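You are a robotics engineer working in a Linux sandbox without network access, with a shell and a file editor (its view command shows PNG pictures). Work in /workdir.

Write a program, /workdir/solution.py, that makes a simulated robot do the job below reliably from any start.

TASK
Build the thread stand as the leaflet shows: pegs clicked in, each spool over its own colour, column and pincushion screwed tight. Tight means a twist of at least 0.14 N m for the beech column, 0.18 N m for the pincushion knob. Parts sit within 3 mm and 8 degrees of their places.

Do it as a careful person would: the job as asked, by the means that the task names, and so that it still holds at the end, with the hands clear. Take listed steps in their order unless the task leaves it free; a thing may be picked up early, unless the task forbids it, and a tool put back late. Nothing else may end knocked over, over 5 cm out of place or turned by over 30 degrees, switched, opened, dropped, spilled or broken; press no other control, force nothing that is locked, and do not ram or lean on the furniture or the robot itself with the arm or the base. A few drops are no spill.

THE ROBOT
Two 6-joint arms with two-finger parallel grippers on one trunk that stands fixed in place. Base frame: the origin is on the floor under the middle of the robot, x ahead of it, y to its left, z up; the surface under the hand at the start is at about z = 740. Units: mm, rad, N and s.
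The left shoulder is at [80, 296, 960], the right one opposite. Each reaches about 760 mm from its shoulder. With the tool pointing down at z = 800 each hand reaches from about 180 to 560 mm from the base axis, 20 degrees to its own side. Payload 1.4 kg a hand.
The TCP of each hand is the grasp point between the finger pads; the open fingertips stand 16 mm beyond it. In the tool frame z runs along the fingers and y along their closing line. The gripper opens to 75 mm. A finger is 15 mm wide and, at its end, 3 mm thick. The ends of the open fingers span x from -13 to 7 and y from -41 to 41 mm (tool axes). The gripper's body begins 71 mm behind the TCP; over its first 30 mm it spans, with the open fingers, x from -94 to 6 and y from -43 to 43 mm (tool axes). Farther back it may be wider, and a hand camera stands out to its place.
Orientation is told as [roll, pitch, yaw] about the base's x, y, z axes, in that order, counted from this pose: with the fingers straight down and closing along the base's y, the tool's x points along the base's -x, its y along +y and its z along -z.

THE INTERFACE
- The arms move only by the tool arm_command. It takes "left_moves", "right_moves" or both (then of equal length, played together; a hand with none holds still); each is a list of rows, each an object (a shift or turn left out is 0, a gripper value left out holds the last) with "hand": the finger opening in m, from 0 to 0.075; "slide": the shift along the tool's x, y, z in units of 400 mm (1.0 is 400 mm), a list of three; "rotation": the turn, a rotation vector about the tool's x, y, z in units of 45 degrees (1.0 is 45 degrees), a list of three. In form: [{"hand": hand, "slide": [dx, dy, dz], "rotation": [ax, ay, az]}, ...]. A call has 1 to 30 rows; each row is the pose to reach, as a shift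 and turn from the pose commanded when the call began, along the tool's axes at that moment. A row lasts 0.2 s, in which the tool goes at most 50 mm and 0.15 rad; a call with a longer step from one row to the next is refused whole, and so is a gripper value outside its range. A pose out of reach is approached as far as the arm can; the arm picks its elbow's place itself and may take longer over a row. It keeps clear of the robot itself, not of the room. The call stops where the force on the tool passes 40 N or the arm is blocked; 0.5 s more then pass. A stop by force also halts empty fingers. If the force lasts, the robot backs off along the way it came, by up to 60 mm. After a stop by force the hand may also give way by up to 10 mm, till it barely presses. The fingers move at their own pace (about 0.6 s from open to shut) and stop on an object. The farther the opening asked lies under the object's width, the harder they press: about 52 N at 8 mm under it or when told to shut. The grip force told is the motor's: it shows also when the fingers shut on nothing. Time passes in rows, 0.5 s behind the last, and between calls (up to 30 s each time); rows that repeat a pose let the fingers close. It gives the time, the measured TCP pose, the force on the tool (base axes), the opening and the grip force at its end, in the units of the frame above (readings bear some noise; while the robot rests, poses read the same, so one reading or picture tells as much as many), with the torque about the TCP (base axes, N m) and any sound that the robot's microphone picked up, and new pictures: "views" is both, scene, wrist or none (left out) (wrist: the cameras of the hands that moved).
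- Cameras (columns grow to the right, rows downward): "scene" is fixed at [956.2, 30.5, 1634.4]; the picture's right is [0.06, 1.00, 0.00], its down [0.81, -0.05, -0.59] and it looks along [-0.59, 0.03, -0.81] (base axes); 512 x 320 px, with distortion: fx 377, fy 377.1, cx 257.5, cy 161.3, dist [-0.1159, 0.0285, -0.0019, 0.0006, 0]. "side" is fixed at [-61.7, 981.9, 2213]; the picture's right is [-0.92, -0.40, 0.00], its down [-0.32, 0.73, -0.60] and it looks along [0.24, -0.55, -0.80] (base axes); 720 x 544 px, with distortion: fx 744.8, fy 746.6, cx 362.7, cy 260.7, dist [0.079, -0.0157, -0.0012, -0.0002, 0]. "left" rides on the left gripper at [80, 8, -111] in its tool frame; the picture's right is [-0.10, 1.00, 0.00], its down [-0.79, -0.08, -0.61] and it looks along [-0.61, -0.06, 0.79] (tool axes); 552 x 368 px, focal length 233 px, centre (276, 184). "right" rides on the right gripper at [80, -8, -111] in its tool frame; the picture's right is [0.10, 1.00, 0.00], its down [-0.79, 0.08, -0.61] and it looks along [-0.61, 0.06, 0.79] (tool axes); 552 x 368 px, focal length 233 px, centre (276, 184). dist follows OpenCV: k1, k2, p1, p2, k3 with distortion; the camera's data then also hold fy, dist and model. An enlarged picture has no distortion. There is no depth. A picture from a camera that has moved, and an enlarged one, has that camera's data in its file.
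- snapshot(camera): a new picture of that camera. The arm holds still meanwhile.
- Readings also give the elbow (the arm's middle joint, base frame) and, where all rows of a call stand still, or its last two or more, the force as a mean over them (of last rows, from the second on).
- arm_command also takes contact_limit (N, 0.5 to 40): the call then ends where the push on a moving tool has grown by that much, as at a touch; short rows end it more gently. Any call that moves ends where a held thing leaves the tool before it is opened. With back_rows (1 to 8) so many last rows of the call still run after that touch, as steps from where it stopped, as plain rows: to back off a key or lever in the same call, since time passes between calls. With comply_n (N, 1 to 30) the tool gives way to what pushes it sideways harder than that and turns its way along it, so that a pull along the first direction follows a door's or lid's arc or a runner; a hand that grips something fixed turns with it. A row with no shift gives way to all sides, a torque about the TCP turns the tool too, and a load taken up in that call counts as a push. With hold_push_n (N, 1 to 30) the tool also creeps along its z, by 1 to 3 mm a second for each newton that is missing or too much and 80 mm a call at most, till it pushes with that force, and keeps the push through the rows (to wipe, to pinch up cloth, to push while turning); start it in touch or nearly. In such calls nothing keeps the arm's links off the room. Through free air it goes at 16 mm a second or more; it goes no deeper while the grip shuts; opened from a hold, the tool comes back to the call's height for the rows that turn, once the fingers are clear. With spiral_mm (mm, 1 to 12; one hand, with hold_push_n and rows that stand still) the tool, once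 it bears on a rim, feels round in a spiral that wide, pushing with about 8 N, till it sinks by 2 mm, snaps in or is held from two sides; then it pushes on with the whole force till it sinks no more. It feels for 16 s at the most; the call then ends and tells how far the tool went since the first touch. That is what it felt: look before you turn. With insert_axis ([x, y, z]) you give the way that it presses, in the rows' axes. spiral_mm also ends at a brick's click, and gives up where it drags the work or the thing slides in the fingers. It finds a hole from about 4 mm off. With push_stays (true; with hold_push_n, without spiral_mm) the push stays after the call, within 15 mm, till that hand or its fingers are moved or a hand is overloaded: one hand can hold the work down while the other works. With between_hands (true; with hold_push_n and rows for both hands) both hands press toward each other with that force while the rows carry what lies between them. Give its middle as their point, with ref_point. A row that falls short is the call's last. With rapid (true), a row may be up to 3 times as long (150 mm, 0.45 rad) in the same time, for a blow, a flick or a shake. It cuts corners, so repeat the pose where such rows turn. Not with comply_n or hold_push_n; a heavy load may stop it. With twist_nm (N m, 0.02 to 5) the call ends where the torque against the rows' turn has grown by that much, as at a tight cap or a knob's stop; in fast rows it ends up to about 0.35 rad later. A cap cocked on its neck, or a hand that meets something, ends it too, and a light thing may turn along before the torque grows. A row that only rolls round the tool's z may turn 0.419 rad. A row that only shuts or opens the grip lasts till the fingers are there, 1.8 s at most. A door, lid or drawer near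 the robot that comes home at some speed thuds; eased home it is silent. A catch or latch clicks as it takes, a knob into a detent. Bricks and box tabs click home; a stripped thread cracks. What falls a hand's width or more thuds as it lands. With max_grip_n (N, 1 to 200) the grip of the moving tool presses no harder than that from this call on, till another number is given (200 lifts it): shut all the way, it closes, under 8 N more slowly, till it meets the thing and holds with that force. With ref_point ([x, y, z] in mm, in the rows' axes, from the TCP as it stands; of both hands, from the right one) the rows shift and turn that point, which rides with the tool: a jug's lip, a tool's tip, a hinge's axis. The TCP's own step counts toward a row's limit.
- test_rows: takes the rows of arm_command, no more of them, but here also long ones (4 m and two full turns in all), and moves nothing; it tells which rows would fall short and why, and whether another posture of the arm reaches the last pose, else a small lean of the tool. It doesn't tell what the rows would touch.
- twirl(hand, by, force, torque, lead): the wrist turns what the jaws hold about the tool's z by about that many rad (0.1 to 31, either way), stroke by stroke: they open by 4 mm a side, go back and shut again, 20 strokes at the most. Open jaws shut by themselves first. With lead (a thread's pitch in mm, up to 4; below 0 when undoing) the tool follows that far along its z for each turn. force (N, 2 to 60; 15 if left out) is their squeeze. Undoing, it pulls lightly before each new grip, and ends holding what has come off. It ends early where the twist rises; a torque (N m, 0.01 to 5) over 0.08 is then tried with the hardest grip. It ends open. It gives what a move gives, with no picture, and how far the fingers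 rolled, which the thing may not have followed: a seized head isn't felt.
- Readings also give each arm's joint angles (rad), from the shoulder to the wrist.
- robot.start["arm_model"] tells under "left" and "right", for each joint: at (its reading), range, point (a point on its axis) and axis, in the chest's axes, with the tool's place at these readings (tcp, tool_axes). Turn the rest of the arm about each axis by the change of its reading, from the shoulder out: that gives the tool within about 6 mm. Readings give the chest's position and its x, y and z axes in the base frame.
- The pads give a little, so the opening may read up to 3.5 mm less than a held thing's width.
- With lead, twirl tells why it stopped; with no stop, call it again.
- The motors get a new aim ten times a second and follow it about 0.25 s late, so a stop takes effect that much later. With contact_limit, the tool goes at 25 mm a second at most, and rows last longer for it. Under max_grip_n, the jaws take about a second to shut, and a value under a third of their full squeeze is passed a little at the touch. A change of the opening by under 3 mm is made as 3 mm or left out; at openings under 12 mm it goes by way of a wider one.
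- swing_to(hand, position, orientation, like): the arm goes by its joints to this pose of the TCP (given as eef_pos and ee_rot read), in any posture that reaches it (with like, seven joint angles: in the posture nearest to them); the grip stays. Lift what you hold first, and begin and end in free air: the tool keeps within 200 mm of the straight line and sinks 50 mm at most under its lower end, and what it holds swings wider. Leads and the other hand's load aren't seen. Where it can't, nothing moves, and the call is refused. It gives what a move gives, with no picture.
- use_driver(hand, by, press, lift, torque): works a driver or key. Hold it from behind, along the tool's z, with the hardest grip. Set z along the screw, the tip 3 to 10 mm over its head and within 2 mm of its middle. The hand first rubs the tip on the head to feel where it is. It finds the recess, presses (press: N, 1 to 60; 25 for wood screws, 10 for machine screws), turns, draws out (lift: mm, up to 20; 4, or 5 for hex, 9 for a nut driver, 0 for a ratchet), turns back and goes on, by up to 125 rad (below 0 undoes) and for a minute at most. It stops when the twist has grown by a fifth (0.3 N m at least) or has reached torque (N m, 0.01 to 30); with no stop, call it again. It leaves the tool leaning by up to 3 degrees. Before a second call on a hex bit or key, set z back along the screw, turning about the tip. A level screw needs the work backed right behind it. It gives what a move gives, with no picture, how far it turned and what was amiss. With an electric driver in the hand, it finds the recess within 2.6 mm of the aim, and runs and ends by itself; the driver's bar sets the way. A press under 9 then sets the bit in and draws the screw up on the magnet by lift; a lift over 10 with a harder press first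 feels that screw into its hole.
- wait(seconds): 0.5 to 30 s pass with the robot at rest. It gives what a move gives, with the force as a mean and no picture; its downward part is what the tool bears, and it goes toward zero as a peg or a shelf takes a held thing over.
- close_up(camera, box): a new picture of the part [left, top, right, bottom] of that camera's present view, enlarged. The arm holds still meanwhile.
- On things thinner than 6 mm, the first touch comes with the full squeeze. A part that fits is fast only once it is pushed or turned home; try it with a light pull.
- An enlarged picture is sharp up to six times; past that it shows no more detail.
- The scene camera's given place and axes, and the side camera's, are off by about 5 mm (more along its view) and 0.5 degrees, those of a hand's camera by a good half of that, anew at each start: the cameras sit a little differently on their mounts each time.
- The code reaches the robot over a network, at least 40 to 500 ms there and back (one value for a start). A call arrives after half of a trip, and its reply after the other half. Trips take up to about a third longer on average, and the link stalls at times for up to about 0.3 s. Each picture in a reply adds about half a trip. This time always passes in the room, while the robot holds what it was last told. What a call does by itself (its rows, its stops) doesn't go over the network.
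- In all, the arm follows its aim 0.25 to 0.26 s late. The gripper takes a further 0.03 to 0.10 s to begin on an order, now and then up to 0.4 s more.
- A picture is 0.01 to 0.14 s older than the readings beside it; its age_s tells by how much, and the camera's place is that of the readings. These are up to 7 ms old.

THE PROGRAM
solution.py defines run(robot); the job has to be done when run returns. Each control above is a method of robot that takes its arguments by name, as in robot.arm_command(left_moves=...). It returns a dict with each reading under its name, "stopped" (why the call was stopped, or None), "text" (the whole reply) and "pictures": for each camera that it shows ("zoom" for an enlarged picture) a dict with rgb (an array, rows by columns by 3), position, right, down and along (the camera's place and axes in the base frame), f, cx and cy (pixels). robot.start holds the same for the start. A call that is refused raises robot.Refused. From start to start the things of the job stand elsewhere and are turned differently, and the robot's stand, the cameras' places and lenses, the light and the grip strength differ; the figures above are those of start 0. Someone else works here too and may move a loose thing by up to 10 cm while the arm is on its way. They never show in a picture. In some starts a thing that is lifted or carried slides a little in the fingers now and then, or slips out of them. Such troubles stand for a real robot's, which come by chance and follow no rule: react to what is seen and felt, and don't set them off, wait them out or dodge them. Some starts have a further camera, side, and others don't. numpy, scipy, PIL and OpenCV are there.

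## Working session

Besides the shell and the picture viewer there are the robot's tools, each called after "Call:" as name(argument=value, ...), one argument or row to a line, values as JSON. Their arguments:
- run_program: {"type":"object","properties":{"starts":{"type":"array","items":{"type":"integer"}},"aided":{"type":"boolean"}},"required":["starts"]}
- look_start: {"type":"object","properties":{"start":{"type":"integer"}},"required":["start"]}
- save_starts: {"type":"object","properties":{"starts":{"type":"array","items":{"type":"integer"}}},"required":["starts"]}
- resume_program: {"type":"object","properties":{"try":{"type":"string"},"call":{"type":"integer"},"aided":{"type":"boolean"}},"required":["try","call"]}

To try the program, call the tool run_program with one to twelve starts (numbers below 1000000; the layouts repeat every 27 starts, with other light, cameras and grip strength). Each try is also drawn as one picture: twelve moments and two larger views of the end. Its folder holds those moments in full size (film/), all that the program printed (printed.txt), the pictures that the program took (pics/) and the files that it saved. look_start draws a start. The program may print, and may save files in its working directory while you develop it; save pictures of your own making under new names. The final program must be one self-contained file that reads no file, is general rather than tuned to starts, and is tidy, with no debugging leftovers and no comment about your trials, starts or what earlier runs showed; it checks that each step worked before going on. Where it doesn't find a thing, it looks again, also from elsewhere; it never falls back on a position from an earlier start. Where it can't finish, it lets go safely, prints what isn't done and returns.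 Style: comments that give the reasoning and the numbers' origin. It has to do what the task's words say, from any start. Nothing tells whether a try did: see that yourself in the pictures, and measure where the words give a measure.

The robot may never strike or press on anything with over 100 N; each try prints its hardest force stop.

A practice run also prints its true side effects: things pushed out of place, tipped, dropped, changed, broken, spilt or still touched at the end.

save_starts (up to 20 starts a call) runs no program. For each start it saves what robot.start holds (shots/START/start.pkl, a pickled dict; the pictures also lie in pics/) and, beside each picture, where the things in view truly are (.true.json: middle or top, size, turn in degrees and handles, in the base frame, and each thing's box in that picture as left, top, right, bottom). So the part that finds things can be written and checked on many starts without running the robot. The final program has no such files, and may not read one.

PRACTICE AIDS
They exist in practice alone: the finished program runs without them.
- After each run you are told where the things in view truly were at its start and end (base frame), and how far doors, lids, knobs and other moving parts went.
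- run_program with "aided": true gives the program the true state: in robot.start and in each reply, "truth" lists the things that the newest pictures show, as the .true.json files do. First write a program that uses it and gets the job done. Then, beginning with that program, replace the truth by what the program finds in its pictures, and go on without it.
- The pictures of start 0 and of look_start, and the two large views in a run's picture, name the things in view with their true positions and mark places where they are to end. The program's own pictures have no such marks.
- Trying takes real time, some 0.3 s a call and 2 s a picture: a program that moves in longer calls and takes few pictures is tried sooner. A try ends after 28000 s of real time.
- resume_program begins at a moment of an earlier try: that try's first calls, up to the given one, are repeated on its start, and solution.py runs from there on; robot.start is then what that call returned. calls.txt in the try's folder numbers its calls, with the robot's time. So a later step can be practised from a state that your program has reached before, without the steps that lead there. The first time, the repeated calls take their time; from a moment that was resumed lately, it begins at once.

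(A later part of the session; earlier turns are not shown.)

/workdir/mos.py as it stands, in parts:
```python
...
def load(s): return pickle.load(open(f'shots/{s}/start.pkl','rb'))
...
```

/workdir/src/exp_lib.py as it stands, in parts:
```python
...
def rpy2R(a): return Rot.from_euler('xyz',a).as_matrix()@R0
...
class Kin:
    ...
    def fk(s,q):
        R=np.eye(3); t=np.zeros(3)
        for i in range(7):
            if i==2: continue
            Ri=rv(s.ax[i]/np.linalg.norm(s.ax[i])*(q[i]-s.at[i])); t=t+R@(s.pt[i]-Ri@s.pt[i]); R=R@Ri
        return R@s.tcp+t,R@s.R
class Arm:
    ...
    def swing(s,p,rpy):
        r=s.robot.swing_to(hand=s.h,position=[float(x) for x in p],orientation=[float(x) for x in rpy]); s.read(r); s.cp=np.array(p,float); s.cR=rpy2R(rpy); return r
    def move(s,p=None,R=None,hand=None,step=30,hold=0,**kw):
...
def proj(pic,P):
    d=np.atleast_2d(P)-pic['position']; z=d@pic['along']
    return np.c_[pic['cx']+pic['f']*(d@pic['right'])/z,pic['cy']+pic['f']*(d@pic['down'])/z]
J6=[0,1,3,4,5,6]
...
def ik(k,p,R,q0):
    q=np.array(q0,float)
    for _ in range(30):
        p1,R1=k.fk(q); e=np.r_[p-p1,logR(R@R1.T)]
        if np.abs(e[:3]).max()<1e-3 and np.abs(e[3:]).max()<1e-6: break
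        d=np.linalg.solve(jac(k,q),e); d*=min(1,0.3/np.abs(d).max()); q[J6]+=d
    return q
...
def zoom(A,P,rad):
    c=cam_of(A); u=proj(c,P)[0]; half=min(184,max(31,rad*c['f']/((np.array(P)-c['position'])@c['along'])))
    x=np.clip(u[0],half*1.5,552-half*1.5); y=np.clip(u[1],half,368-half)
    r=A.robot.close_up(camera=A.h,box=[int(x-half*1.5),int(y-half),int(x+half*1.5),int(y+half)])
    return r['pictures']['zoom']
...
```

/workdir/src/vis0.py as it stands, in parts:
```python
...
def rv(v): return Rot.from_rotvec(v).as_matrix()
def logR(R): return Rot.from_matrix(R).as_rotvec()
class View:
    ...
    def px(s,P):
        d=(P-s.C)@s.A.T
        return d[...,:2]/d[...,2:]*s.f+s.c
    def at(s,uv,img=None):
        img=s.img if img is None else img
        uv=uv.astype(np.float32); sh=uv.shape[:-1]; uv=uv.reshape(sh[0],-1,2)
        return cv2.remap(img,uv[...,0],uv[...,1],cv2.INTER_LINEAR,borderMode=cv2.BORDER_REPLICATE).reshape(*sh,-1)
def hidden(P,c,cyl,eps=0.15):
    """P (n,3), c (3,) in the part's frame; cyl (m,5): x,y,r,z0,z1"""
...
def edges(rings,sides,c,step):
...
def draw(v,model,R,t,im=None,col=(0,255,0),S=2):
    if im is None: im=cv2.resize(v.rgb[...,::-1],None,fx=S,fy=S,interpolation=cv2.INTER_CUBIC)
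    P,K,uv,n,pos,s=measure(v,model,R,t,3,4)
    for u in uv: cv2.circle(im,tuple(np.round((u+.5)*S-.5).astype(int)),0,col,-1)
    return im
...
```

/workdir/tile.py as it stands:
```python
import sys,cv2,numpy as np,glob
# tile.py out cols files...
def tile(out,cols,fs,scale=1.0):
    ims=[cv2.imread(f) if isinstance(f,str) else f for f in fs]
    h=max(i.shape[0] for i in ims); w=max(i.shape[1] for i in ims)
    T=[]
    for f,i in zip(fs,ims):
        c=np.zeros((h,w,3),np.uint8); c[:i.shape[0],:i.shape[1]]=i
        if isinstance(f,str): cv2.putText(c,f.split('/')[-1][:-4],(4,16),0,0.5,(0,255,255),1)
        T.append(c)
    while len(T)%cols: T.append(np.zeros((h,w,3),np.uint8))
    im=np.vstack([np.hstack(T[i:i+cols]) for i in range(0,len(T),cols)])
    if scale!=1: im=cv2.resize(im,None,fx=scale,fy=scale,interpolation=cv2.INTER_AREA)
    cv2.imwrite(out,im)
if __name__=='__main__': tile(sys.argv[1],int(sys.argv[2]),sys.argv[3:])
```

```bash
cd /workdir; R=$(ls -d runs/* | tail -1); cut -c1-200 $R/printed.txt; python3 tile.py v/a.png 3 $(ls $R/pics/*.png | grep -v 000_ | grep -v side | sed -n '1,5p;7,10p')
```

```text
hover    10.8 e [  9  29   0 -12   4  16] p [ 457.5 -113.7  812.6] p-c [ 2.5 -3.7 12.6] F [-0.1 -1.3  2.6] M [-3. 12.  9.] None
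w 75.0 0.0
w 40.1 0.1
w 19.9 0.0
w 0.0 39.3
low      21.1 e [  9  25   7 -17   4  14] p [ 458.9 -112.7  782.4] p-c [ 3.9 -2.7 12.4] F [1.4 0.3 2.7] M [-5. 15. 12.] None
dn       22.2 e [  9  30   8 -16   4  14] p [ 460.3 -112.   781.7] p-c [ 5.3 -2.  14.7] F [ 0.6 -1.3  3.1] M [-6. 11. 12.] None
dn       23.3 e [  9  35   5 -15   4  13] p [ 460.5 -111.5  780. ] p-c [ 5.5 -1.5 16. ] F [-0.1 -2.1  4. ] M [-2. 13.  8.] None
dn       24.5 e [  8  29   8 -20   4  13] p [ 459.3 -111.7  775.8] p-c [ 4.3 -1.7 14.8] F [-1.2 -1.3  3.4] M [-2. 15. 13.] None
dn       25.6 e [  8  30  10 -16   4  13] p [ 460.4 -111.2  772.9] p-c [ 5.4 -1.2 14.9] F [-0.6 -1.7  4.1] M [ 0. 12. 14.] None
dn       26.8 e [  8  30  12 -19   4  13] p [ 461.  -110.8  770.6] p-c [ 6.  -0.8 15.6] F [-0.8 -3.   3.8] M [-3. 12.  7.] None
dn       28.0 e [  8  29  14 -19   4  13] p [ 461.2 -110.5  767.3] p-c [ 6.2 -0.5 15.3] F [ 0.  -2.   3.9] M [-7.  9.  8.] None
dn       29.1 e [  8  27  14 -22   4  13] p [ 460.8 -111.3  763.8] p-c [ 5.8 -1.3 14.8] F [-1.8 -0.9  3.7] M [-1.  8. 10.] None
dn       30.2 e [  8  31  13 -18   4  13] p [ 462.4 -110.3  762. ] p-c [ 7.4 -0.3 16. ] F [ 0.1 -1.   3.6] M [-4. 11.  9.] None
dn       31.3 e [  8  30  15 -19   4  13] p [ 462.5 -110.2  759.3] p-c [ 7.5 -0.2 16.3] F [-0.3 -0.4  3.9] M [-3. 14.  9.] None
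dn       32.5 e [  8  31  14 -20   4  13] p [ 462.2 -110.1  756.5] p-c [ 7.2 -0.1 16.5] F [-0.9 -1.6  5.1] M [ 2. 14.  9.] None
dn       33.6 e [  8  37  15 -26   4  13] p [ 462.2 -110.   756.2] p-c [ 7.2  0.  19.2] F [ 1.9 -1.   5.3] M [ 5. 13.  7.] None
dn       34.8 e [  8  43  16 -33   4  13] p [ 462.1 -110.   756. ] p-c [ 7.1  0.  22. ] F [-3.8 -2.3  6.3] M [4. 4. 9.] None
dn       35.9 e [  8  47  17 -40   4  13] p [ 462.2 -110.   755.8] p-c [ 7.2  0.  24.8] F [-4.1 -3.1  7.9] M [ 6. 13.  5.] None
dn       37.0 e [  8  53  17 -45   4  13] p [ 462.2 -110.   755.6] p-c [ 7.2  0.  27.6] F [-4.2 -3.3  8.8] M [ 8. 13.  7.] None
dn       38.1 e [  8  59  18 -52   4  13] p [ 462.2 -110.   755.4] p-c [ 7.2  0.  30.4] F [-4.9 -4.3 10.6] M [ 4. 16. 13.] None
dn       39.3 e [  8  66  18 -58   4  13] p [ 462.2 -110.1  755.2] p-c [ 7.2 -0.1 33.2] F [-2.6 -1.2 10.6] M [-3. 16.  8.] None
up       40.7 e [  8  57  17 -49   4  13] p [ 462.2 -110.2  755.4] p-c [ 7.2 -0.2 29.4] F [-5.4 -3.3  9. ] M [3. 4. 9.] None
up       41.8 e [  8  49  17 -40   4  13] p [ 462.2 -110.2  755.7] p-c [ 7.2 -0.2 25.7] F [-4.5 -3.7  8.1] M [ 8. -3.  7.] None
up       43.0 e [  8  43  16 -33   4  13] p [ 462.3 -110.1  755.8] p-c [ 7.3 -0.1 21.8] F [-3.2 -2.6  8. ] M [ 9. -4.  9.] None
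up       44.1 e [  8  35  15 -24   4  13] p [ 462.3 -110.1  756. ] p-c [ 7.3 -0.1 18. ] F [-3.3 -1.7  6.7] M [10. -1.  8.] None
up       45.3 e [  8  27  13 -15   4  13] p [ 462.2 -110.2  756.3] p-c [ 7.2 -0.2 14.3] F [-1.1 -2.6  5.7] M [14. -2. 11.] None
up       46.5 e [ 8 19 11 -8  4 13] p [ 461.9 -110.3  756.8] p-c [ 6.9 -0.3 10.8] F [-0.8 -0.7  4.4] M [12. -7.  8.] None
up       47.6 e [ 8 13  9  0  4 13] p [ 461.7 -110.5  757.1] p-c [ 6.7 -0.5  7.1] F [ 0.8 -1.3  4.1] M [ 8. -7.  8.] None
up       48.7 e [ 8  6  7  8  4 13] p [ 461.4 -110.6  757.4] p-c [ 6.4 -0.6  3.4] F [1.9 0.1 2.2] M [ 10. -12.  12.] None
up       49.9 e [ 8 -1  6 17  4 13] p [ 461.2 -110.7  757.8] p-c [ 6.2 -0.7 -0.2] F [3.3 0.7 0.1] M [  1. -13.   9.] None
up       51.0 e [ 8 -7  3 27  4 13] p [ 461.6 -110.8  758.2] p-c [ 6.6 -0.8 -3.8] F [3.  1.  0.8] M [  3. -12.  13.] None
up       52.1 e [  8 -14   0  35   4  13] p [ 461.6 -110.7  758.5] p-c [ 6.6 -0.7 -7.5] F [ 5.2  0.7 -1.3] M [ 15. -10.  11.] None
up       53.3 e [  8 -21  -4  46   4  13] p [ 461.2 -110.8  758.7] p-c [  6.2  -0.8 -11.3] F [ 4.6  0.7 -3.2] M [ 9. -8. 15.] None
low      54.6 e [  8 -38 -22  20   4  13] p [ 447.9 -116.9  769. ] p-c [ -7.1  -6.9 -21. ] F [ 2.9  0.5 -4.7] M [  5. -12.  11.] None
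touch    57.7 e [  9  43  21 -52   5  14] p [ 459.7 -112.2  764.3] p-c [ 4.7 -2.2 24.3] F [ 3.9  2.5 -0.8] M [-2.  1. -2.] stopped in row 12 (right hand): the force on the tool changed by as much as w
clock: 57.7

still    59.2 e [  9  43  21 -52   5  14] p [ 459.4 -112.3  764.4] p-c [ 4.4 -2.3 24.4] F [ 0.9  0.6 -0.3] M [ 6. -5. -2.] None
up40     61.0 e [  9  -2  13 -45   5  14] p [ 450.1 -116.4  784. ] p-c [-4.9 -6.4  4. ] F [-0.1 -0.2 -3.9] M [  4. -10.   1.] None
swing    63.5 e [  8 -19   1 -12   4  13] p [ 451.  -115.9  782.8] p-c [-4.  -5.9 -7.2] F [ 1.1 -1.2 -1.7] M [-1.  3.  8.] None
push10   67.5 e [  8 -59 -25 105   4  13] p [ 461.8 -110.2  755.5] p-c [  6.8  -0.2 -34.5] F [-1.8 -2.4  9. ] M [-3. 17. 10.] None
clock: 67.5

still    69.1 e [  8 -59 -25 105   4  13] p [ 461.8 -110.2  755.4] p-c [  6.8  -0.2 -34.6] F [-1.2 -1.5  9.4] M [ 3. 18. 10.] None
push25   73.0 e [  6 -85   6  84   4  11] p [ 461.7 -109.8  752. ] p-c [  6.7   0.2 -38. ] F [-9.3 -5.6 25.9] M [ 7. -3.  6.] None
still    74.6 e [  6 -85   6  84   4  11] p [ 461.7 -109.8  752. ] p-c [  6.7   0.2 -38. ] F [-8.4 -5.7 25.3] M [13. -2.  6.] None
up40     76.4 e [   8 -119  -77  211    4   11] p [ 462.  -110.   755.1] p-c [  7.    0.  -74.9] F [ 9.8  4.3 13.1] M [-11.  12.  10.] None
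swing    79.0 e [  8 -39  -4  16   4  13] p [ 452.1 -115.2  771.9] p-c [ -2.9  -5.2 -18.1] F [ 4.3  0.6 -4.7] M [ 7. -8. 13.] None
```

View /workdir/v/a.png

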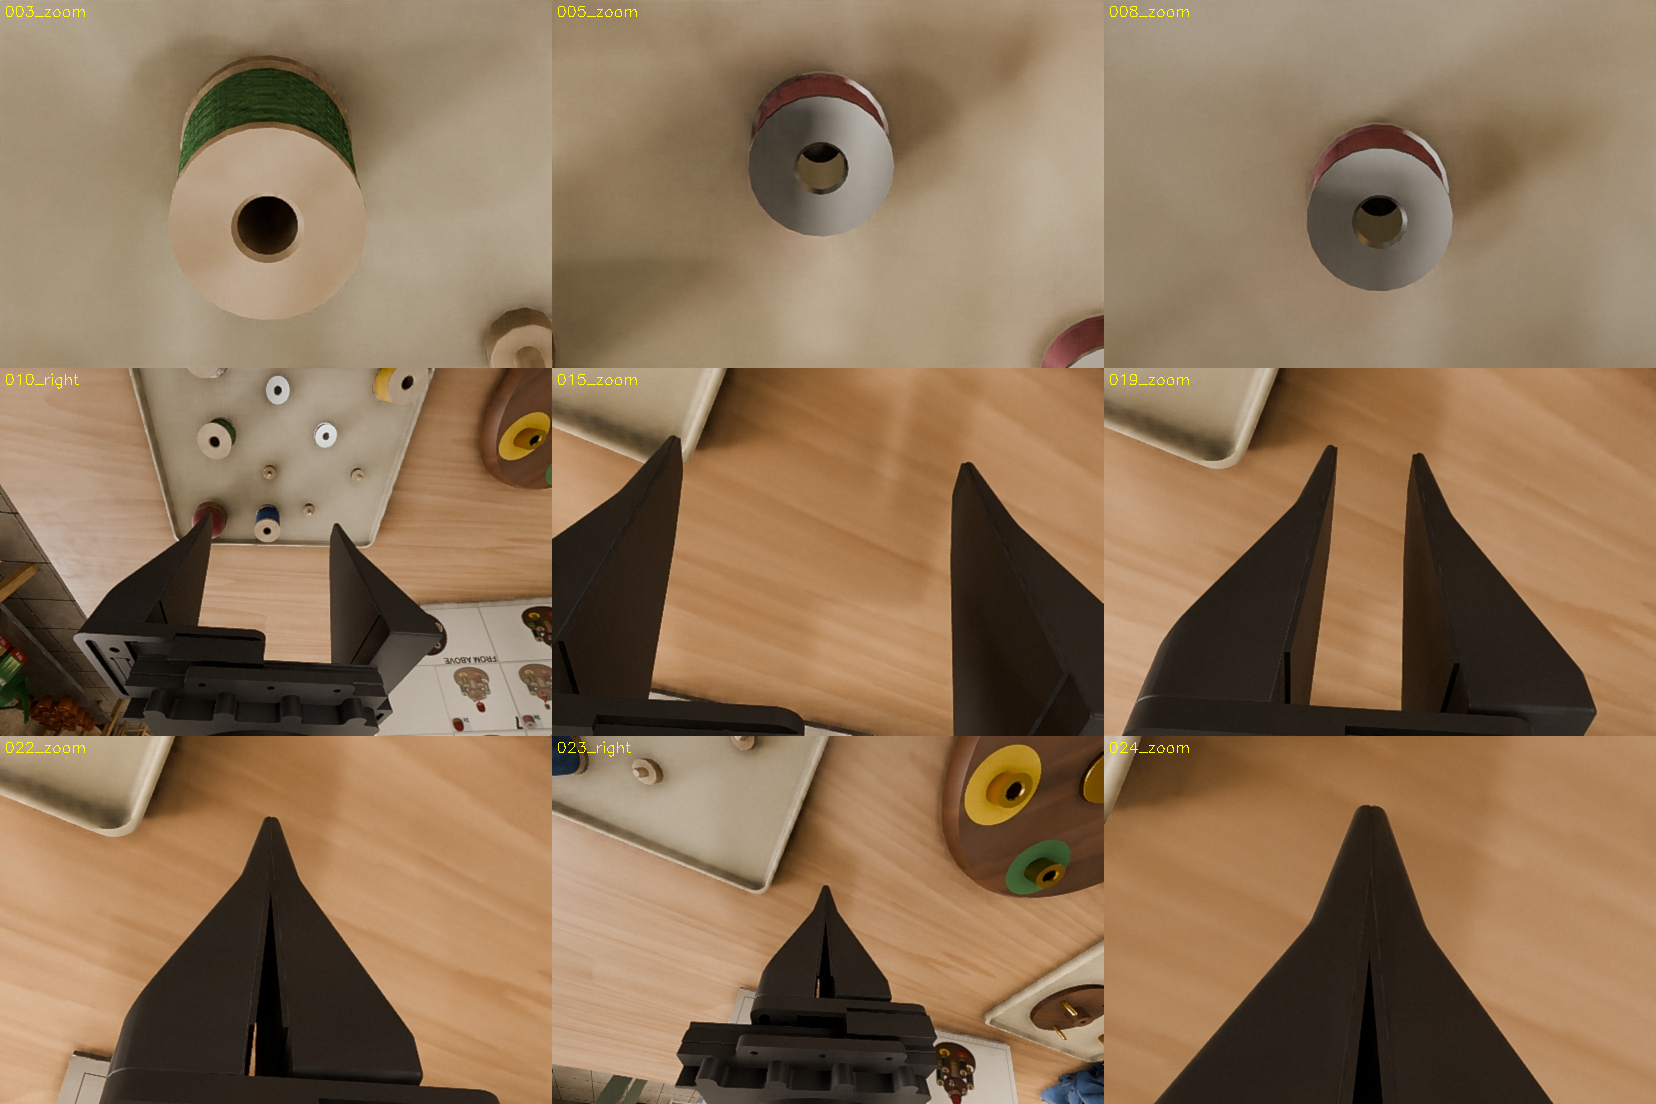

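```bash
cd /workdir
cat > src/e5.py <<'E'
np.set_printoptions(linewidth=220,suppress=True,precision=1)
def szoom(robot,cam,P,rad):
    c=robot.start['pictures'][cam]; u=proj(c,P)[0]; H,W=c['rgb'].shape[:2]; half=max(H/12,rad*c['f']/((np.array(P)-c['position'])@c['along']))
    x=np.clip(u[0],half*W/H,W-half*W/H); y=np.clip(u[1],half,H-half)
    return robot.close_up(camera=cam,box=[int(x-half*W/H),int(y-half),int(x+half*W/H),int(y+half)])['pictures']['zoom']
def run(robot):
    A=Arm(robot,'right'); L=Arm(robot,'left'); log=[]
    L.swing([250,420,960],[0,0,0])
    # pincushion, spool, bobbin from low angles
    def look(A,P,rad,pitch,yaw,dist):
        R=rpy2R([0,-pitch,yaw]); p=np.array(P)-R@np.array([-8,0,dist])
        A.swing(p+[0,0,5],[0,-pitch,yaw]); A.move(hold=2); log.append(dict(h=A.h,P=P,pic=zoom(A,P,rad),p=A.p,R=A.R,q=A.q))
    look(A,[470,-360,765],45,0,-0.1,90)
    look(A,[470,-360,765],40,0.5,-0.1,100)
    look(A,[471,-300,764],40,0.5,0,100)
    look(A,[373,-247,750],25,0.4,0.1,110)
    A.swing([250,-420,960],[0,0,0])
    look(L,[479,259,757],70,0.0,-0.1,100)
    look(L,[479,259,757],65,0.5,-0.1,120)
    look(L,[493,389,796],85,0.6,0.2,130)
    look(L,[374,263,780],55,0.5,-0.1,110)
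    L.swing([250,420,1000],[0,0,0])
    # the right hand, seen by the left camera from the side and from the front
    A.swing([420,-60,900],[0,0,0]); A.move(hand=40,hold=4)
    L.swing([380,200,930],[0,-0.8,-1.2]); L.move(hold=2)
    log.append(dict(h='hand',pic=zoom(L,A.p+[0,0,70],130),p=A.p,R=A.R,lp=L.p,lR=L.R))
    log.append(dict(h='hand',pic=zoom(L,A.p+[10,0,25],55),p=A.p,R=A.R,lp=L.p,lR=L.R))
    A.swing([420,-60,900],[0,0,1.7]); A.move(hold=4)
    log.append(dict(h='hand',pic=zoom(L,A.p+[0,0,70],130),p=A.p,R=A.R,lp=L.p,lR=L.R))
    log.append(dict(h='hand',pic=zoom(L,A.p+[0,0,25],55),p=A.p,R=A.R,lp=L.p,lR=L.R))
    pickle.dump(log,open('log.pkl','wb'))
E
cat src/exp_lib.py src/e5.py > solution.py
```

```text
(no output)
```

Call:
run_program(
  starts=[12],
)

```text
start 12: the program ran to its end; ended at 39 s after 37 calls; force stops 0; side effects: none; picture: runs/008_start12/film.png
truly, at the start (base frame, mm): thread stand base middle [321.0, -3.0, 760.0], turned -36.0 degrees; cotton spool middle [280.0, -239.0, 764.0], turned -87.0 degrees; cotton spool middle [325.0, -196.0, 764.0], turned -28.0 degrees; cotton spool middle [380.0, -353.0, 764.0], turned -167.0 degrees; cotton spool middle [471.0, -300.0, 764.0], turned -60.0 degrees; cotton spool middle [319.0, -359.0, 764.0], turned 41.0 degrees; bobbin shelf middle [479.0, 259.0, 757.0], turned -70.0 degrees; pink bobbin middle [209.0, -212.0, 750.0], turned 175.0 degrees; pink bobbin middle [339.0, -299.0, 750.0], turned -127.0 degrees; pink bobbin middle [373.0, -247.0, 750.0], turned -168.0 degrees; beech column middle [493.0, 389.0, 796.0], turned -90.0 degrees; spool peg middle [293.0, 393.0, 780.0], turned -90.0 degrees; spool peg middle [294.0, 308.0, 780.0], turned -90.0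 degrees; spool peg middle [294.0, 223.0, 780.0], turned -90.0 degrees; spool peg middle [373.0, 353.0, 780.0], turned -90.0 degrees; spool peg middle [374.0, 263.0, 780.0], turned -90.0 degrees
truly, at the end (base frame, mm): thread stand base middle [321.0, -3.0, 760.0], turned -36.0 degrees; cotton spool middle [280.0, -239.0, 764.0], turned -87.0 degrees; cotton spool middle [325.0, -196.0, 764.0], turned -28.0 degrees; cotton spool middle [380.0, -353.0, 764.0], turned -167.0 degrees; cotton spool middle [471.0, -300.0, 764.0], turned -60.0 degrees; cotton spool middle [319.0, -359.0, 764.0], turned 41.0 degrees; bobbin shelf middle [479.0, 259.0, 757.0], turned -70.0 degrees; pink bobbin middle [209.0, -212.0, 750.0], turned 175.0 degrees; pink bobbin middle [339.0, -299.0, 750.0], turned -127.0 degrees; pink bobbin middle [373.0, -247.0, 750.0], turned -168.0 degrees; beech column middle [493.0, 389.0, 796.0], turned -90.0 degrees; spool peg middle [293.0, 393.0, 780.0], turned -90.0 degrees; spool peg middle [294.0, 308.0, 780.0], turned -90.0 degrees; spool peg middle [294.0, 223.0, 780.0], turned -90.0 degrees; spool peg middle [373.0, 353.0, 780.0], turned -90.0 degrees; spool peg middle [374.0, 263.0, 780.0], turned -90.0 degrees
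```

```bash
cd /workdir; R=$(ls -d runs/* | tail -1); python3 tile.py v/a.png 3 $(ls $R/pics/*zoom.png)
```

```text
(no output)
```

View /workdir/v/a.png

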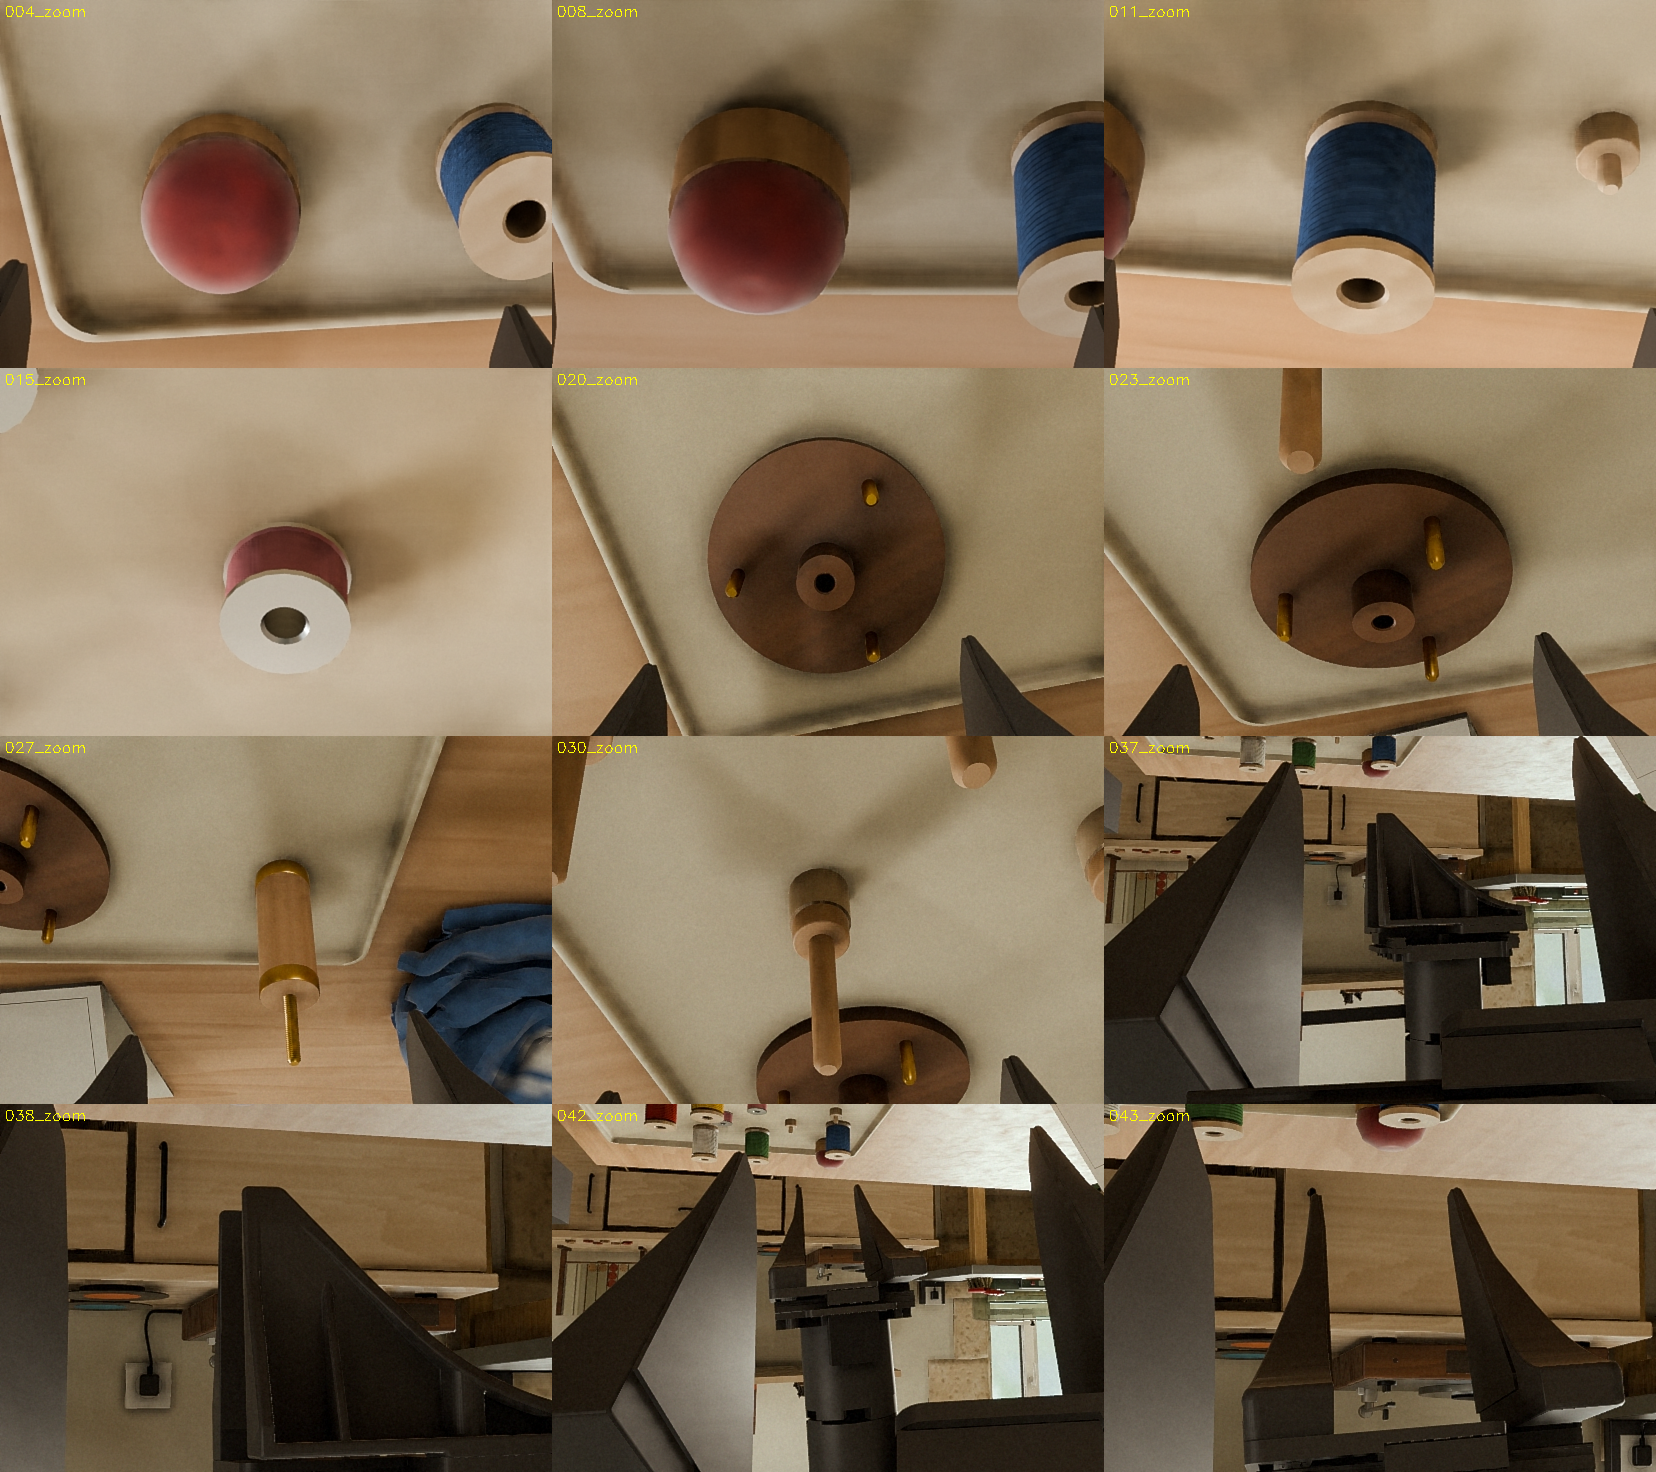

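```bash
cd /workdir
cat > cal12.py <<'E'
import sys,pickle; sys.path.insert(0,'src')
from vis0 import *
from exp_lib import *
from scipy.optimize import least_squares
D=pickle.load(open('runs/006_start12/log.pkl','rb')); F=pickle.load(open('v/fit12.pkl','rb'))
CAL={}
for h in ('left','right'):
    k=Kin(D['model'][h],np.array(D['start']['chest position'])); S=[]
    for l,(R,t) in zip(D['log'],F):
        if l['h']!=h: continue
        v=View(l['pic']); q=ik(k,l['p'],l['R'],l['q'])
        S.append(dict(q=q,Rc=v.A@R,tc=v.A@(t-v.C)*62/64,mC=l['R'].T@(v.C-l['p']),mA=v.A@l['R']))
    mC=np.mean([s['mC'] for s in S],0); mA=Rot.from_matrix([s['mA'] for s in S]).mean().as_matrix()
    def pose(x,q,k=k,mC=mC,mA=mA):
        q=q.copy(); q[J6]+=x[:6]; p,R=k.fk(q); return p,R,p+R@(mC+x[6:9]),rv(x[9:12])@mA@R.T
    def res(x):
        r=[]
        for s in S:
            p,R,C,A=pose(x,s['q']); r.append(np.r_[C+A.T@s['tc']-np.r_[D['B'][:2],760],np.degrees(logR(A.T@s['Rc']@rv([0,0,np.radians(-126)]).T))])
        return np.r_[(np.array(r)/[1,1,1,.2,.2,.2]).ravel(),x[:6]/.05,x[6:9]/2.5,x[9:12]/.005]
    x=least_squares(res,np.zeros(12),x_scale='jac').x
    CAL[h]=(k,x,pose)
def true(h,p,R,q=None):
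    k,x,pose=CAL[h]; return pose(x,ik(k,p,R,k.at if q is None else q))
def view(h,pic,p,R,q=None):
    v=View(pic); _,_,v.C,v.A=true(h,p,R,q); return v
def rect(v,O,ex,ey,xr,yr,res,grid=10):
    X,Y=np.meshgrid(np.arange(*xr,res),np.arange(*yr,res)); im=v.at(v.px(O+X[...,None]*ex+Y[...,None]*ey),v.rgb)
    im=(255*(im/255.)**0.6).astype(np.uint8)[...,::-1].copy()
    for x in np.arange(np.ceil(xr[0]/grid)*grid,xr[1],grid):
        for y in np.arange(np.ceil(yr[0]/grid)*grid,yr[1],grid): cv2.circle(im,(int((x-xr[0])/res),int((y-yr[0])/res)),1,(0,255,0) if x and y else (0,0,255),-1)
    return im
if __name__=='__main__':
    from tile import tile
    for h in CAL: print(h,np.degrees(CAL[h][1][:6]).round(2),CAL[h][1][6:9].round(1))
    G=pickle.load(open('runs/008_start12/log.pkl','rb')); ims=[]
    for i in (8,9,10,11):
        l=G[i]; v=view('left',l['pic'],l['lp'],l['lR']); p,R,_,_=true('right',l['p'],l['R'])
        if i==8: ims.append(rect(v,p+R@[0,0,0],R[:,0],R[:,2],(-120,120),(-200,30),.4))
        if i==9: ims.append(rect(v,p+R@[0,20,0],R[:,0],R[:,2],(-90,30),(-90,25),.2))
        if i==11: ims.append(rect(v,p+R@[5,0,0],R[:,1],R[:,2],(-60,60),(-90,25),.2))
    tile('v/a.png',3,ims)
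E
python3 cal12.py
```

```text
left [-1.62  2.71 -1.71  3.64  0.92 -2.96] [-0.7  2.  -0.7]
right [-1.17  1.33  0.17  1.07  0.18 -1.11] [-3.8  1.7 -2. ]
```

View /workdir/v/a.png

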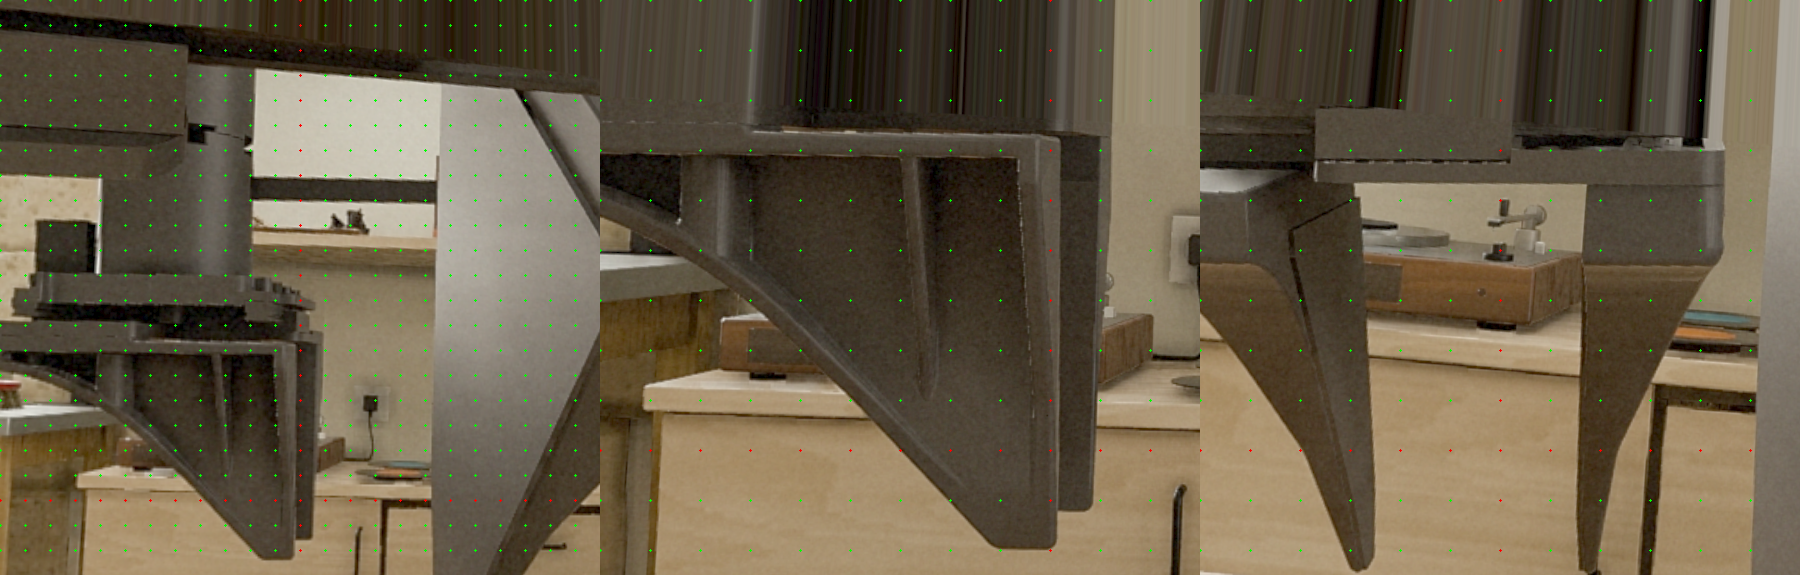

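```bash
cd /workdir
cat > a4.py <<'E'
from cal12 import *
from tile import tile
G=pickle.load(open('runs/008_start12/log.pkl','rb')); ims=[]
for i,P,xr,zr in ((1,[474,-362,744],28,50),(2,[471,-300,744],28,50),(3,[373,-247,744],18,25),(5,[479,259,744],55,60),(6,[493,389,744],30,120),(7,[374,263,744],25,80)):
    l=G[i]; v=view(l['h'],l['pic'],l['p'],l['R'],l['q']); P=np.array(P,float); d=P-v.C; d[2]=0; d/=np.linalg.norm(d); ex=np.cross(d,[0,0,1])
    res=(zr+25)/560
    print(i,v.C.round(1),(v.C-P).round(1))
    ims.append(rect(v,P,ex,np.array([0,0,-1.]),(-xr,xr),(-zr,25),res,5 if zr<=60 else 10))
cv2.imwrite('v/a.png',np.hstack([i[:559] for i in ims[:3]])); cv2.imwrite('v/b.png',np.hstack([i[:559] for i in ims[3:]]))
E
python3 a4.py
```

```text
1 [ 288.9 -351.5  910. ] [-185.1   10.5  166. ]
2 [ 289.5 -314.1  908.7] [-181.5  -14.1  164.7]
3 [ 212.4 -275.8  923.9] [-160.6  -28.8  179.9]
5 [290.8 300.8 920.5] [-188.2   41.8  176.5]
6 [282.4 373.4 949.3] [-210.6  -15.6  205.3]
7 [197.3 301.9 942.2] [-176.7   38.9  198.2]
```

View /workdir/v/a.png

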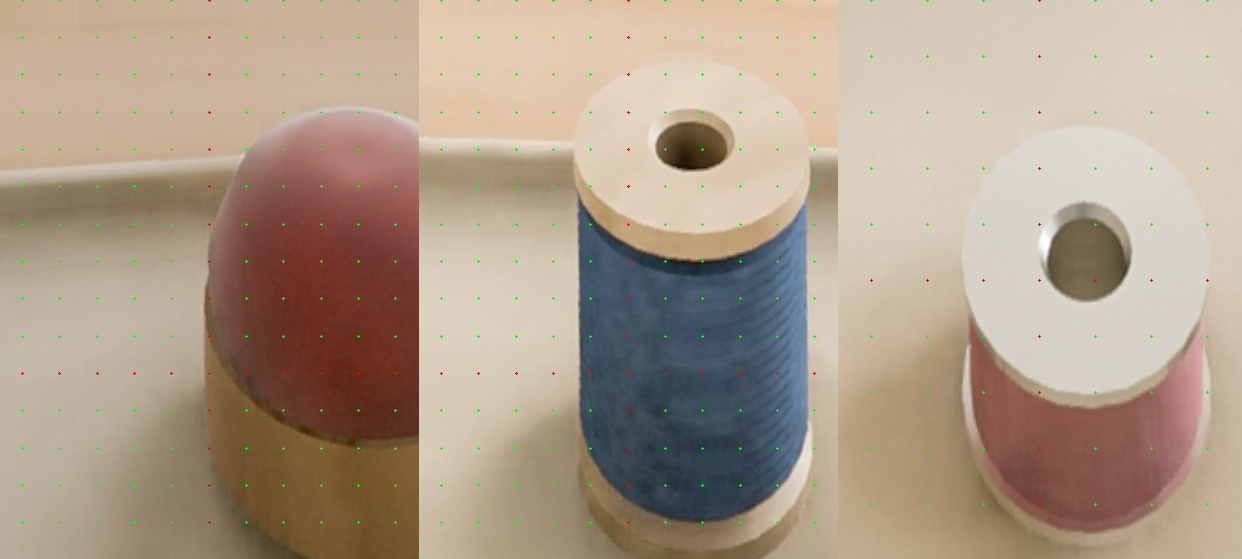

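View /workdir/v/b.png

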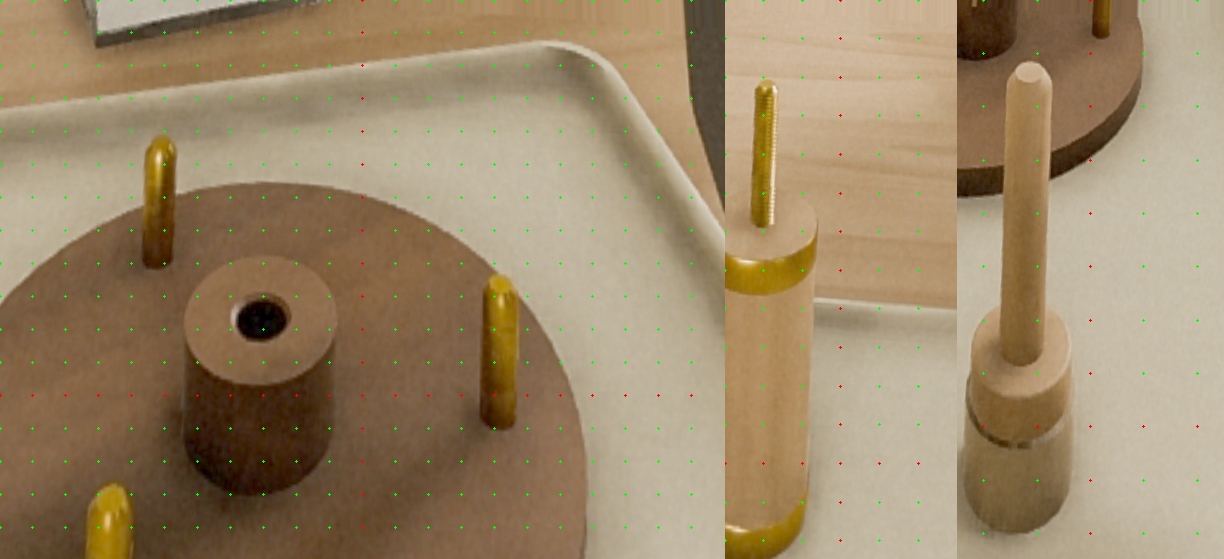

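```bash
cd /workdir; cat > geo.py <<'E'
from cal12 import *
from tile import tile
np.set_printoptions(linewidth=200,suppress=True,precision=2)
def spool(g):
    rf,H,tf,rt,rc=g
    return dict(rings=[(0,0,rf,H),(0,0,rf,H-tf),(0,0,rt,tf),(0,0,rf,tf),(0,0,rf,0),(0,0,rc,H),(0,0,rc-1,H-1)],sides=[(0,0,rt,tf,H-tf)],solid=[(0,0,rf,0,tf),(0,0,rt,0,H-1),(0,0,rf,H-tf,H-1.1)])
def bobbin(g):
    rf,H,tf,rt,rc=g
    return dict(rings=[(0,0,rf,H),(0,0,rf,H-tf),(0,0,rt,tf),(0,0,rf,0),(0,0,rc,H)],sides=[(0,0,rt,tf,H-tf)],solid=[(0,0,rf,0,tf),(0,0,rt,0,H),(0,0,rf,H-tf,H)])
def peg(g):
    rc,H,z0,z1,rr,rtip,rh,zh=g
    return dict(rings=[(0,0,rc,z0),(0,0,rc,z1),(0,0,rr,z1),(0,0,rtip,H),(0,0,rh,zh),(0,0,rh,-3)],sides=[(0,0,rr,z1,H-4),(0,0,rc,z0,z1),(0,0,rh,-3,zh)],solid=[(0,0,rc,z0,z1),(0,0,rr,z1,H-3),(0,0,rh,-3,zh)])
def column(g):
    r,H,h,b0,b1,rp,rt=g
    return dict(rings=[(0,0,r,0),(0,0,r,b0),(0,0,r,b1),(0,0,r,h),(0,0,rp,h),(0,0,rt,H)],sides=[(0,0,r,0,h),(0,0,rp,h,H-2)],solid=[(0,0,r,0,h),(0,0,rp,h,H-2)])
def shelf(g):
    R,H,t,rh,hh,rb,Rp,rp,rt=g
    xy=[(Rp*np.cos(a),Rp*np.sin(a)) for a in np.arange(3)*2*np.pi/3]
    return dict(rings=[(0,0,R,0),(0,0,R,t),(0,0,rh,t),(0,0,rh,hh),(0,0,rb,hh)]+[(x,y,r,z) for x,y in xy for r,z in ((rp,t),(rt,H))],sides=[(0,0,rh,t,hh)]+[(x,y,rp,t,H-3) for x,y in xy],solid=[(0,0,R,0,t),(0,0,rh,t,hh)]+[(x,y,rp,t,H-2) for x,y in xy])
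def cushion(g):
    r,h,rd=g[:3]
    return dict(rings=[(0,0,r,0),(0,0,rd,h)],sides=[(0,0,r,0,h)],solid=[(0,0,r,0,h),(0,0,rd-.5,h,h+10)])
def coarse(v,m,R,t,span=30,yaws=(0,),zs=(-8,0,8),st=1.5):
    im=cv2.GaussianBlur(v.img,(0,0),2); gx=cv2.Sobel(im,-1,1,0); gy=cv2.Sobel(im,-1,0,1)
    G=np.dstack([(gx*gx).sum(2),(gx*gy).sum(2),(gy*gy).sum(2)]); G/= (G[...,0]+G[...,2]+0.02)[...,None]; G=cv2.GaussianBlur(G,(0,0),2); best=(-9,)
    for a in yaws:
        Ra=R@rv([0,0,a]); c=Ra.T@(v.C-t); P,T,K=edges(m['rings'],m['sides'],c,2); ok=~hidden(P,c,np.array(m['solid'],float)); P,T=P[ok],T[ok]
        o=np.stack(np.meshgrid(np.arange(-span,span,st),np.arange(-span,span,st),zs),-1).reshape(-1,3)
        Pw=P@Ra.T+t; uv=v.px(Pw); d=v.px(Pw+0.05*T@Ra.T)-uv; d/=np.linalg.norm(d,axis=1,keepdims=True); n=np.c_[d[:,1],-d[:,0]]
        S=v.at(v.px(Pw[None]+o[:,None]),G); s=(S[...,0]*(n[:,0]**2-.5)+2*S[...,1]*n[:,0]*n[:,1]+S[...,2]*(n[:,1]**2-.5)).mean(1)
        if s.max()>best[0]: best=(s.max(),Ra,t+o[s.argmax()])
    return best[1:]
def geofit(fn,g,res,fixed,prior=None,iters=6,Ws=(7,4,3)):
    g=np.array(g,float); N=len(g); g0=g.copy()
    for it in range(iters):
        m=fn(g); H=np.zeros((N,N)); b=np.zeros(N)
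        for r in res:
            v,R,t=r[:3]; R,t,inf=fit(v,m,R,t,Ws,prior); r[1:]=R,t,inf
            P,K,n,w,e=inf['P'],inf['K'],inf['n'],inf['w'],inf['e']
            tab=lambda m: np.array([q[:4] for q in m['rings']]+[q[:3]+(0,) for q in m['sides']],float)
            E=tab(m); rad=(P[:,:2]-E[K,:2])/E[K,2:3]
            Q=P@R.T; d=(Q+t-v.C)@v.A.T; gg=(np.c_[n,-(n*d[:,:2]).sum(1)/d[:,2]]*v.f/d[:,2:])@v.A
            Jp=np.c_[gg,np.cross(Q,gg)]; Jg=[]
            for k in range(N):
                g2=g.copy(); g2[k]+=1; dE=tab(fn(g2))-E
                Jg.append(((np.c_[dE[K,:2]+dE[K,2:3]*rad,dE[K,3]]@R.T)*gg).sum(1))
            sw=np.sqrt(w)[:,None]; Jp=Jp*sw; Jg=np.array(Jg).T*sw; ee=e*sw[:,0]
            Jg-=Jp@np.linalg.solve(Jp.T@Jp+(np.eye(6)*1e-3 if prior is None else prior*4),Jp.T@Jg); H+=Jg.T@Jg; b+=Jg.T@ee
        H+=np.eye(N)*3
        for k in fixed: H[k,k]+=1e12
        g=g+np.linalg.solve(H,b)
    return g
if __name__=='__main__':
    G=pickle.load(open('runs/008_start12/log.pkl','rb')); ims=[]
    pr=np.diag([1e-3]*3+[1/.01**2]*2+[10])
    for fn,g,fixed,idx,P in ((spool,[15,40,3,14.4,5.5],[1],[2],[471,-300,744]),(bobbin,[10.5,12,1,9.7,3.9],[0],[3],[373,-247,744]),(peg,[9,67,10,17,4,2.2,9,9],[1],[7],[374,263,747]),(column,[13.5,104,68,6,61,3,2],[1],[6],[493,389,744]),(shelf,[47,26,6,11,22,4.4,34,2.6,1.5],[0],[4,5],[479,259,744]),(cushion,[19,13,18],[],[0,1],[474,-378,744])):
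        res=[]
        for i in idx:
            l=G[i]; v=view(l['h'],l['pic'],l['p'],l['R'],l['q'])
            R,t=coarse(v,fn(g),np.eye(3),np.array(P,float),yaws=np.radians(np.arange(0,120,6)) if fn is shelf else (0,)); res.append([v,R,t])
        g=geofit(fn,g,res,fixed,pr); print(fn.__name__,g)
        for v,R,t,inf in res:
            print('   ',t-P,np.degrees(logR(R)),inf['score'].round(2)); im=draw(v,fn(g),R,t); u=((v.px(t+[0,0,np.array(fn(g)['solid'])[:,4].max()/2]))*2).astype(int)
            x=np.clip(u[0]-280,0,1104-560); y=np.clip(u[1]-280,0,736-560); ims.append(im[y:y+560,x:x+560])
    tile('v/a.png',3,[ims[i] for i in (0,1,2,3,5,7)])
E
python3 geo.py
```

```text
spool [14.78 40.    3.48 14.52  5.75]
    [ 16.53  -6.08 -19.83] [ 1.66 -0.69  1.32] 0.17
bobbin [10.5  11.94  1.08  9.84  3.88]
    [-6.77 -5.23 -1.07] [-0.44  0.03 -0.59] 0.68
peg [ 8.99 67.    9.65 17.17  4.03  2.6   8.87  9.47]
    [-1.89 13.99 -0.17] [ 1.86 -0.03  4.37] 0.63
column [ 12.93 104.    68.53   7.31  60.97   2.67   2.34]
    [-15.86  20.57   4.  ] [ 2.14 -0.25  5.81] 0.65
shelf [47.   25.72  6.88 10.99 21.93  3.78 35.01  2.57  1.67]
    [-10.26  17.27 -10.1 ] [ 1.05  0.48 20.25] 0.83
    [-5.09 16.87 -2.79] [ 1.61 -0.07 20.82] 0.87
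cushion [18.68 13.58 17.97]
    [-13.47  -0.07  11.79] [-0.1  0.3  2.9] 0.61
    [-18.21  -1.21  10.71] [-0.47  0.07  2.27] 0.72
```

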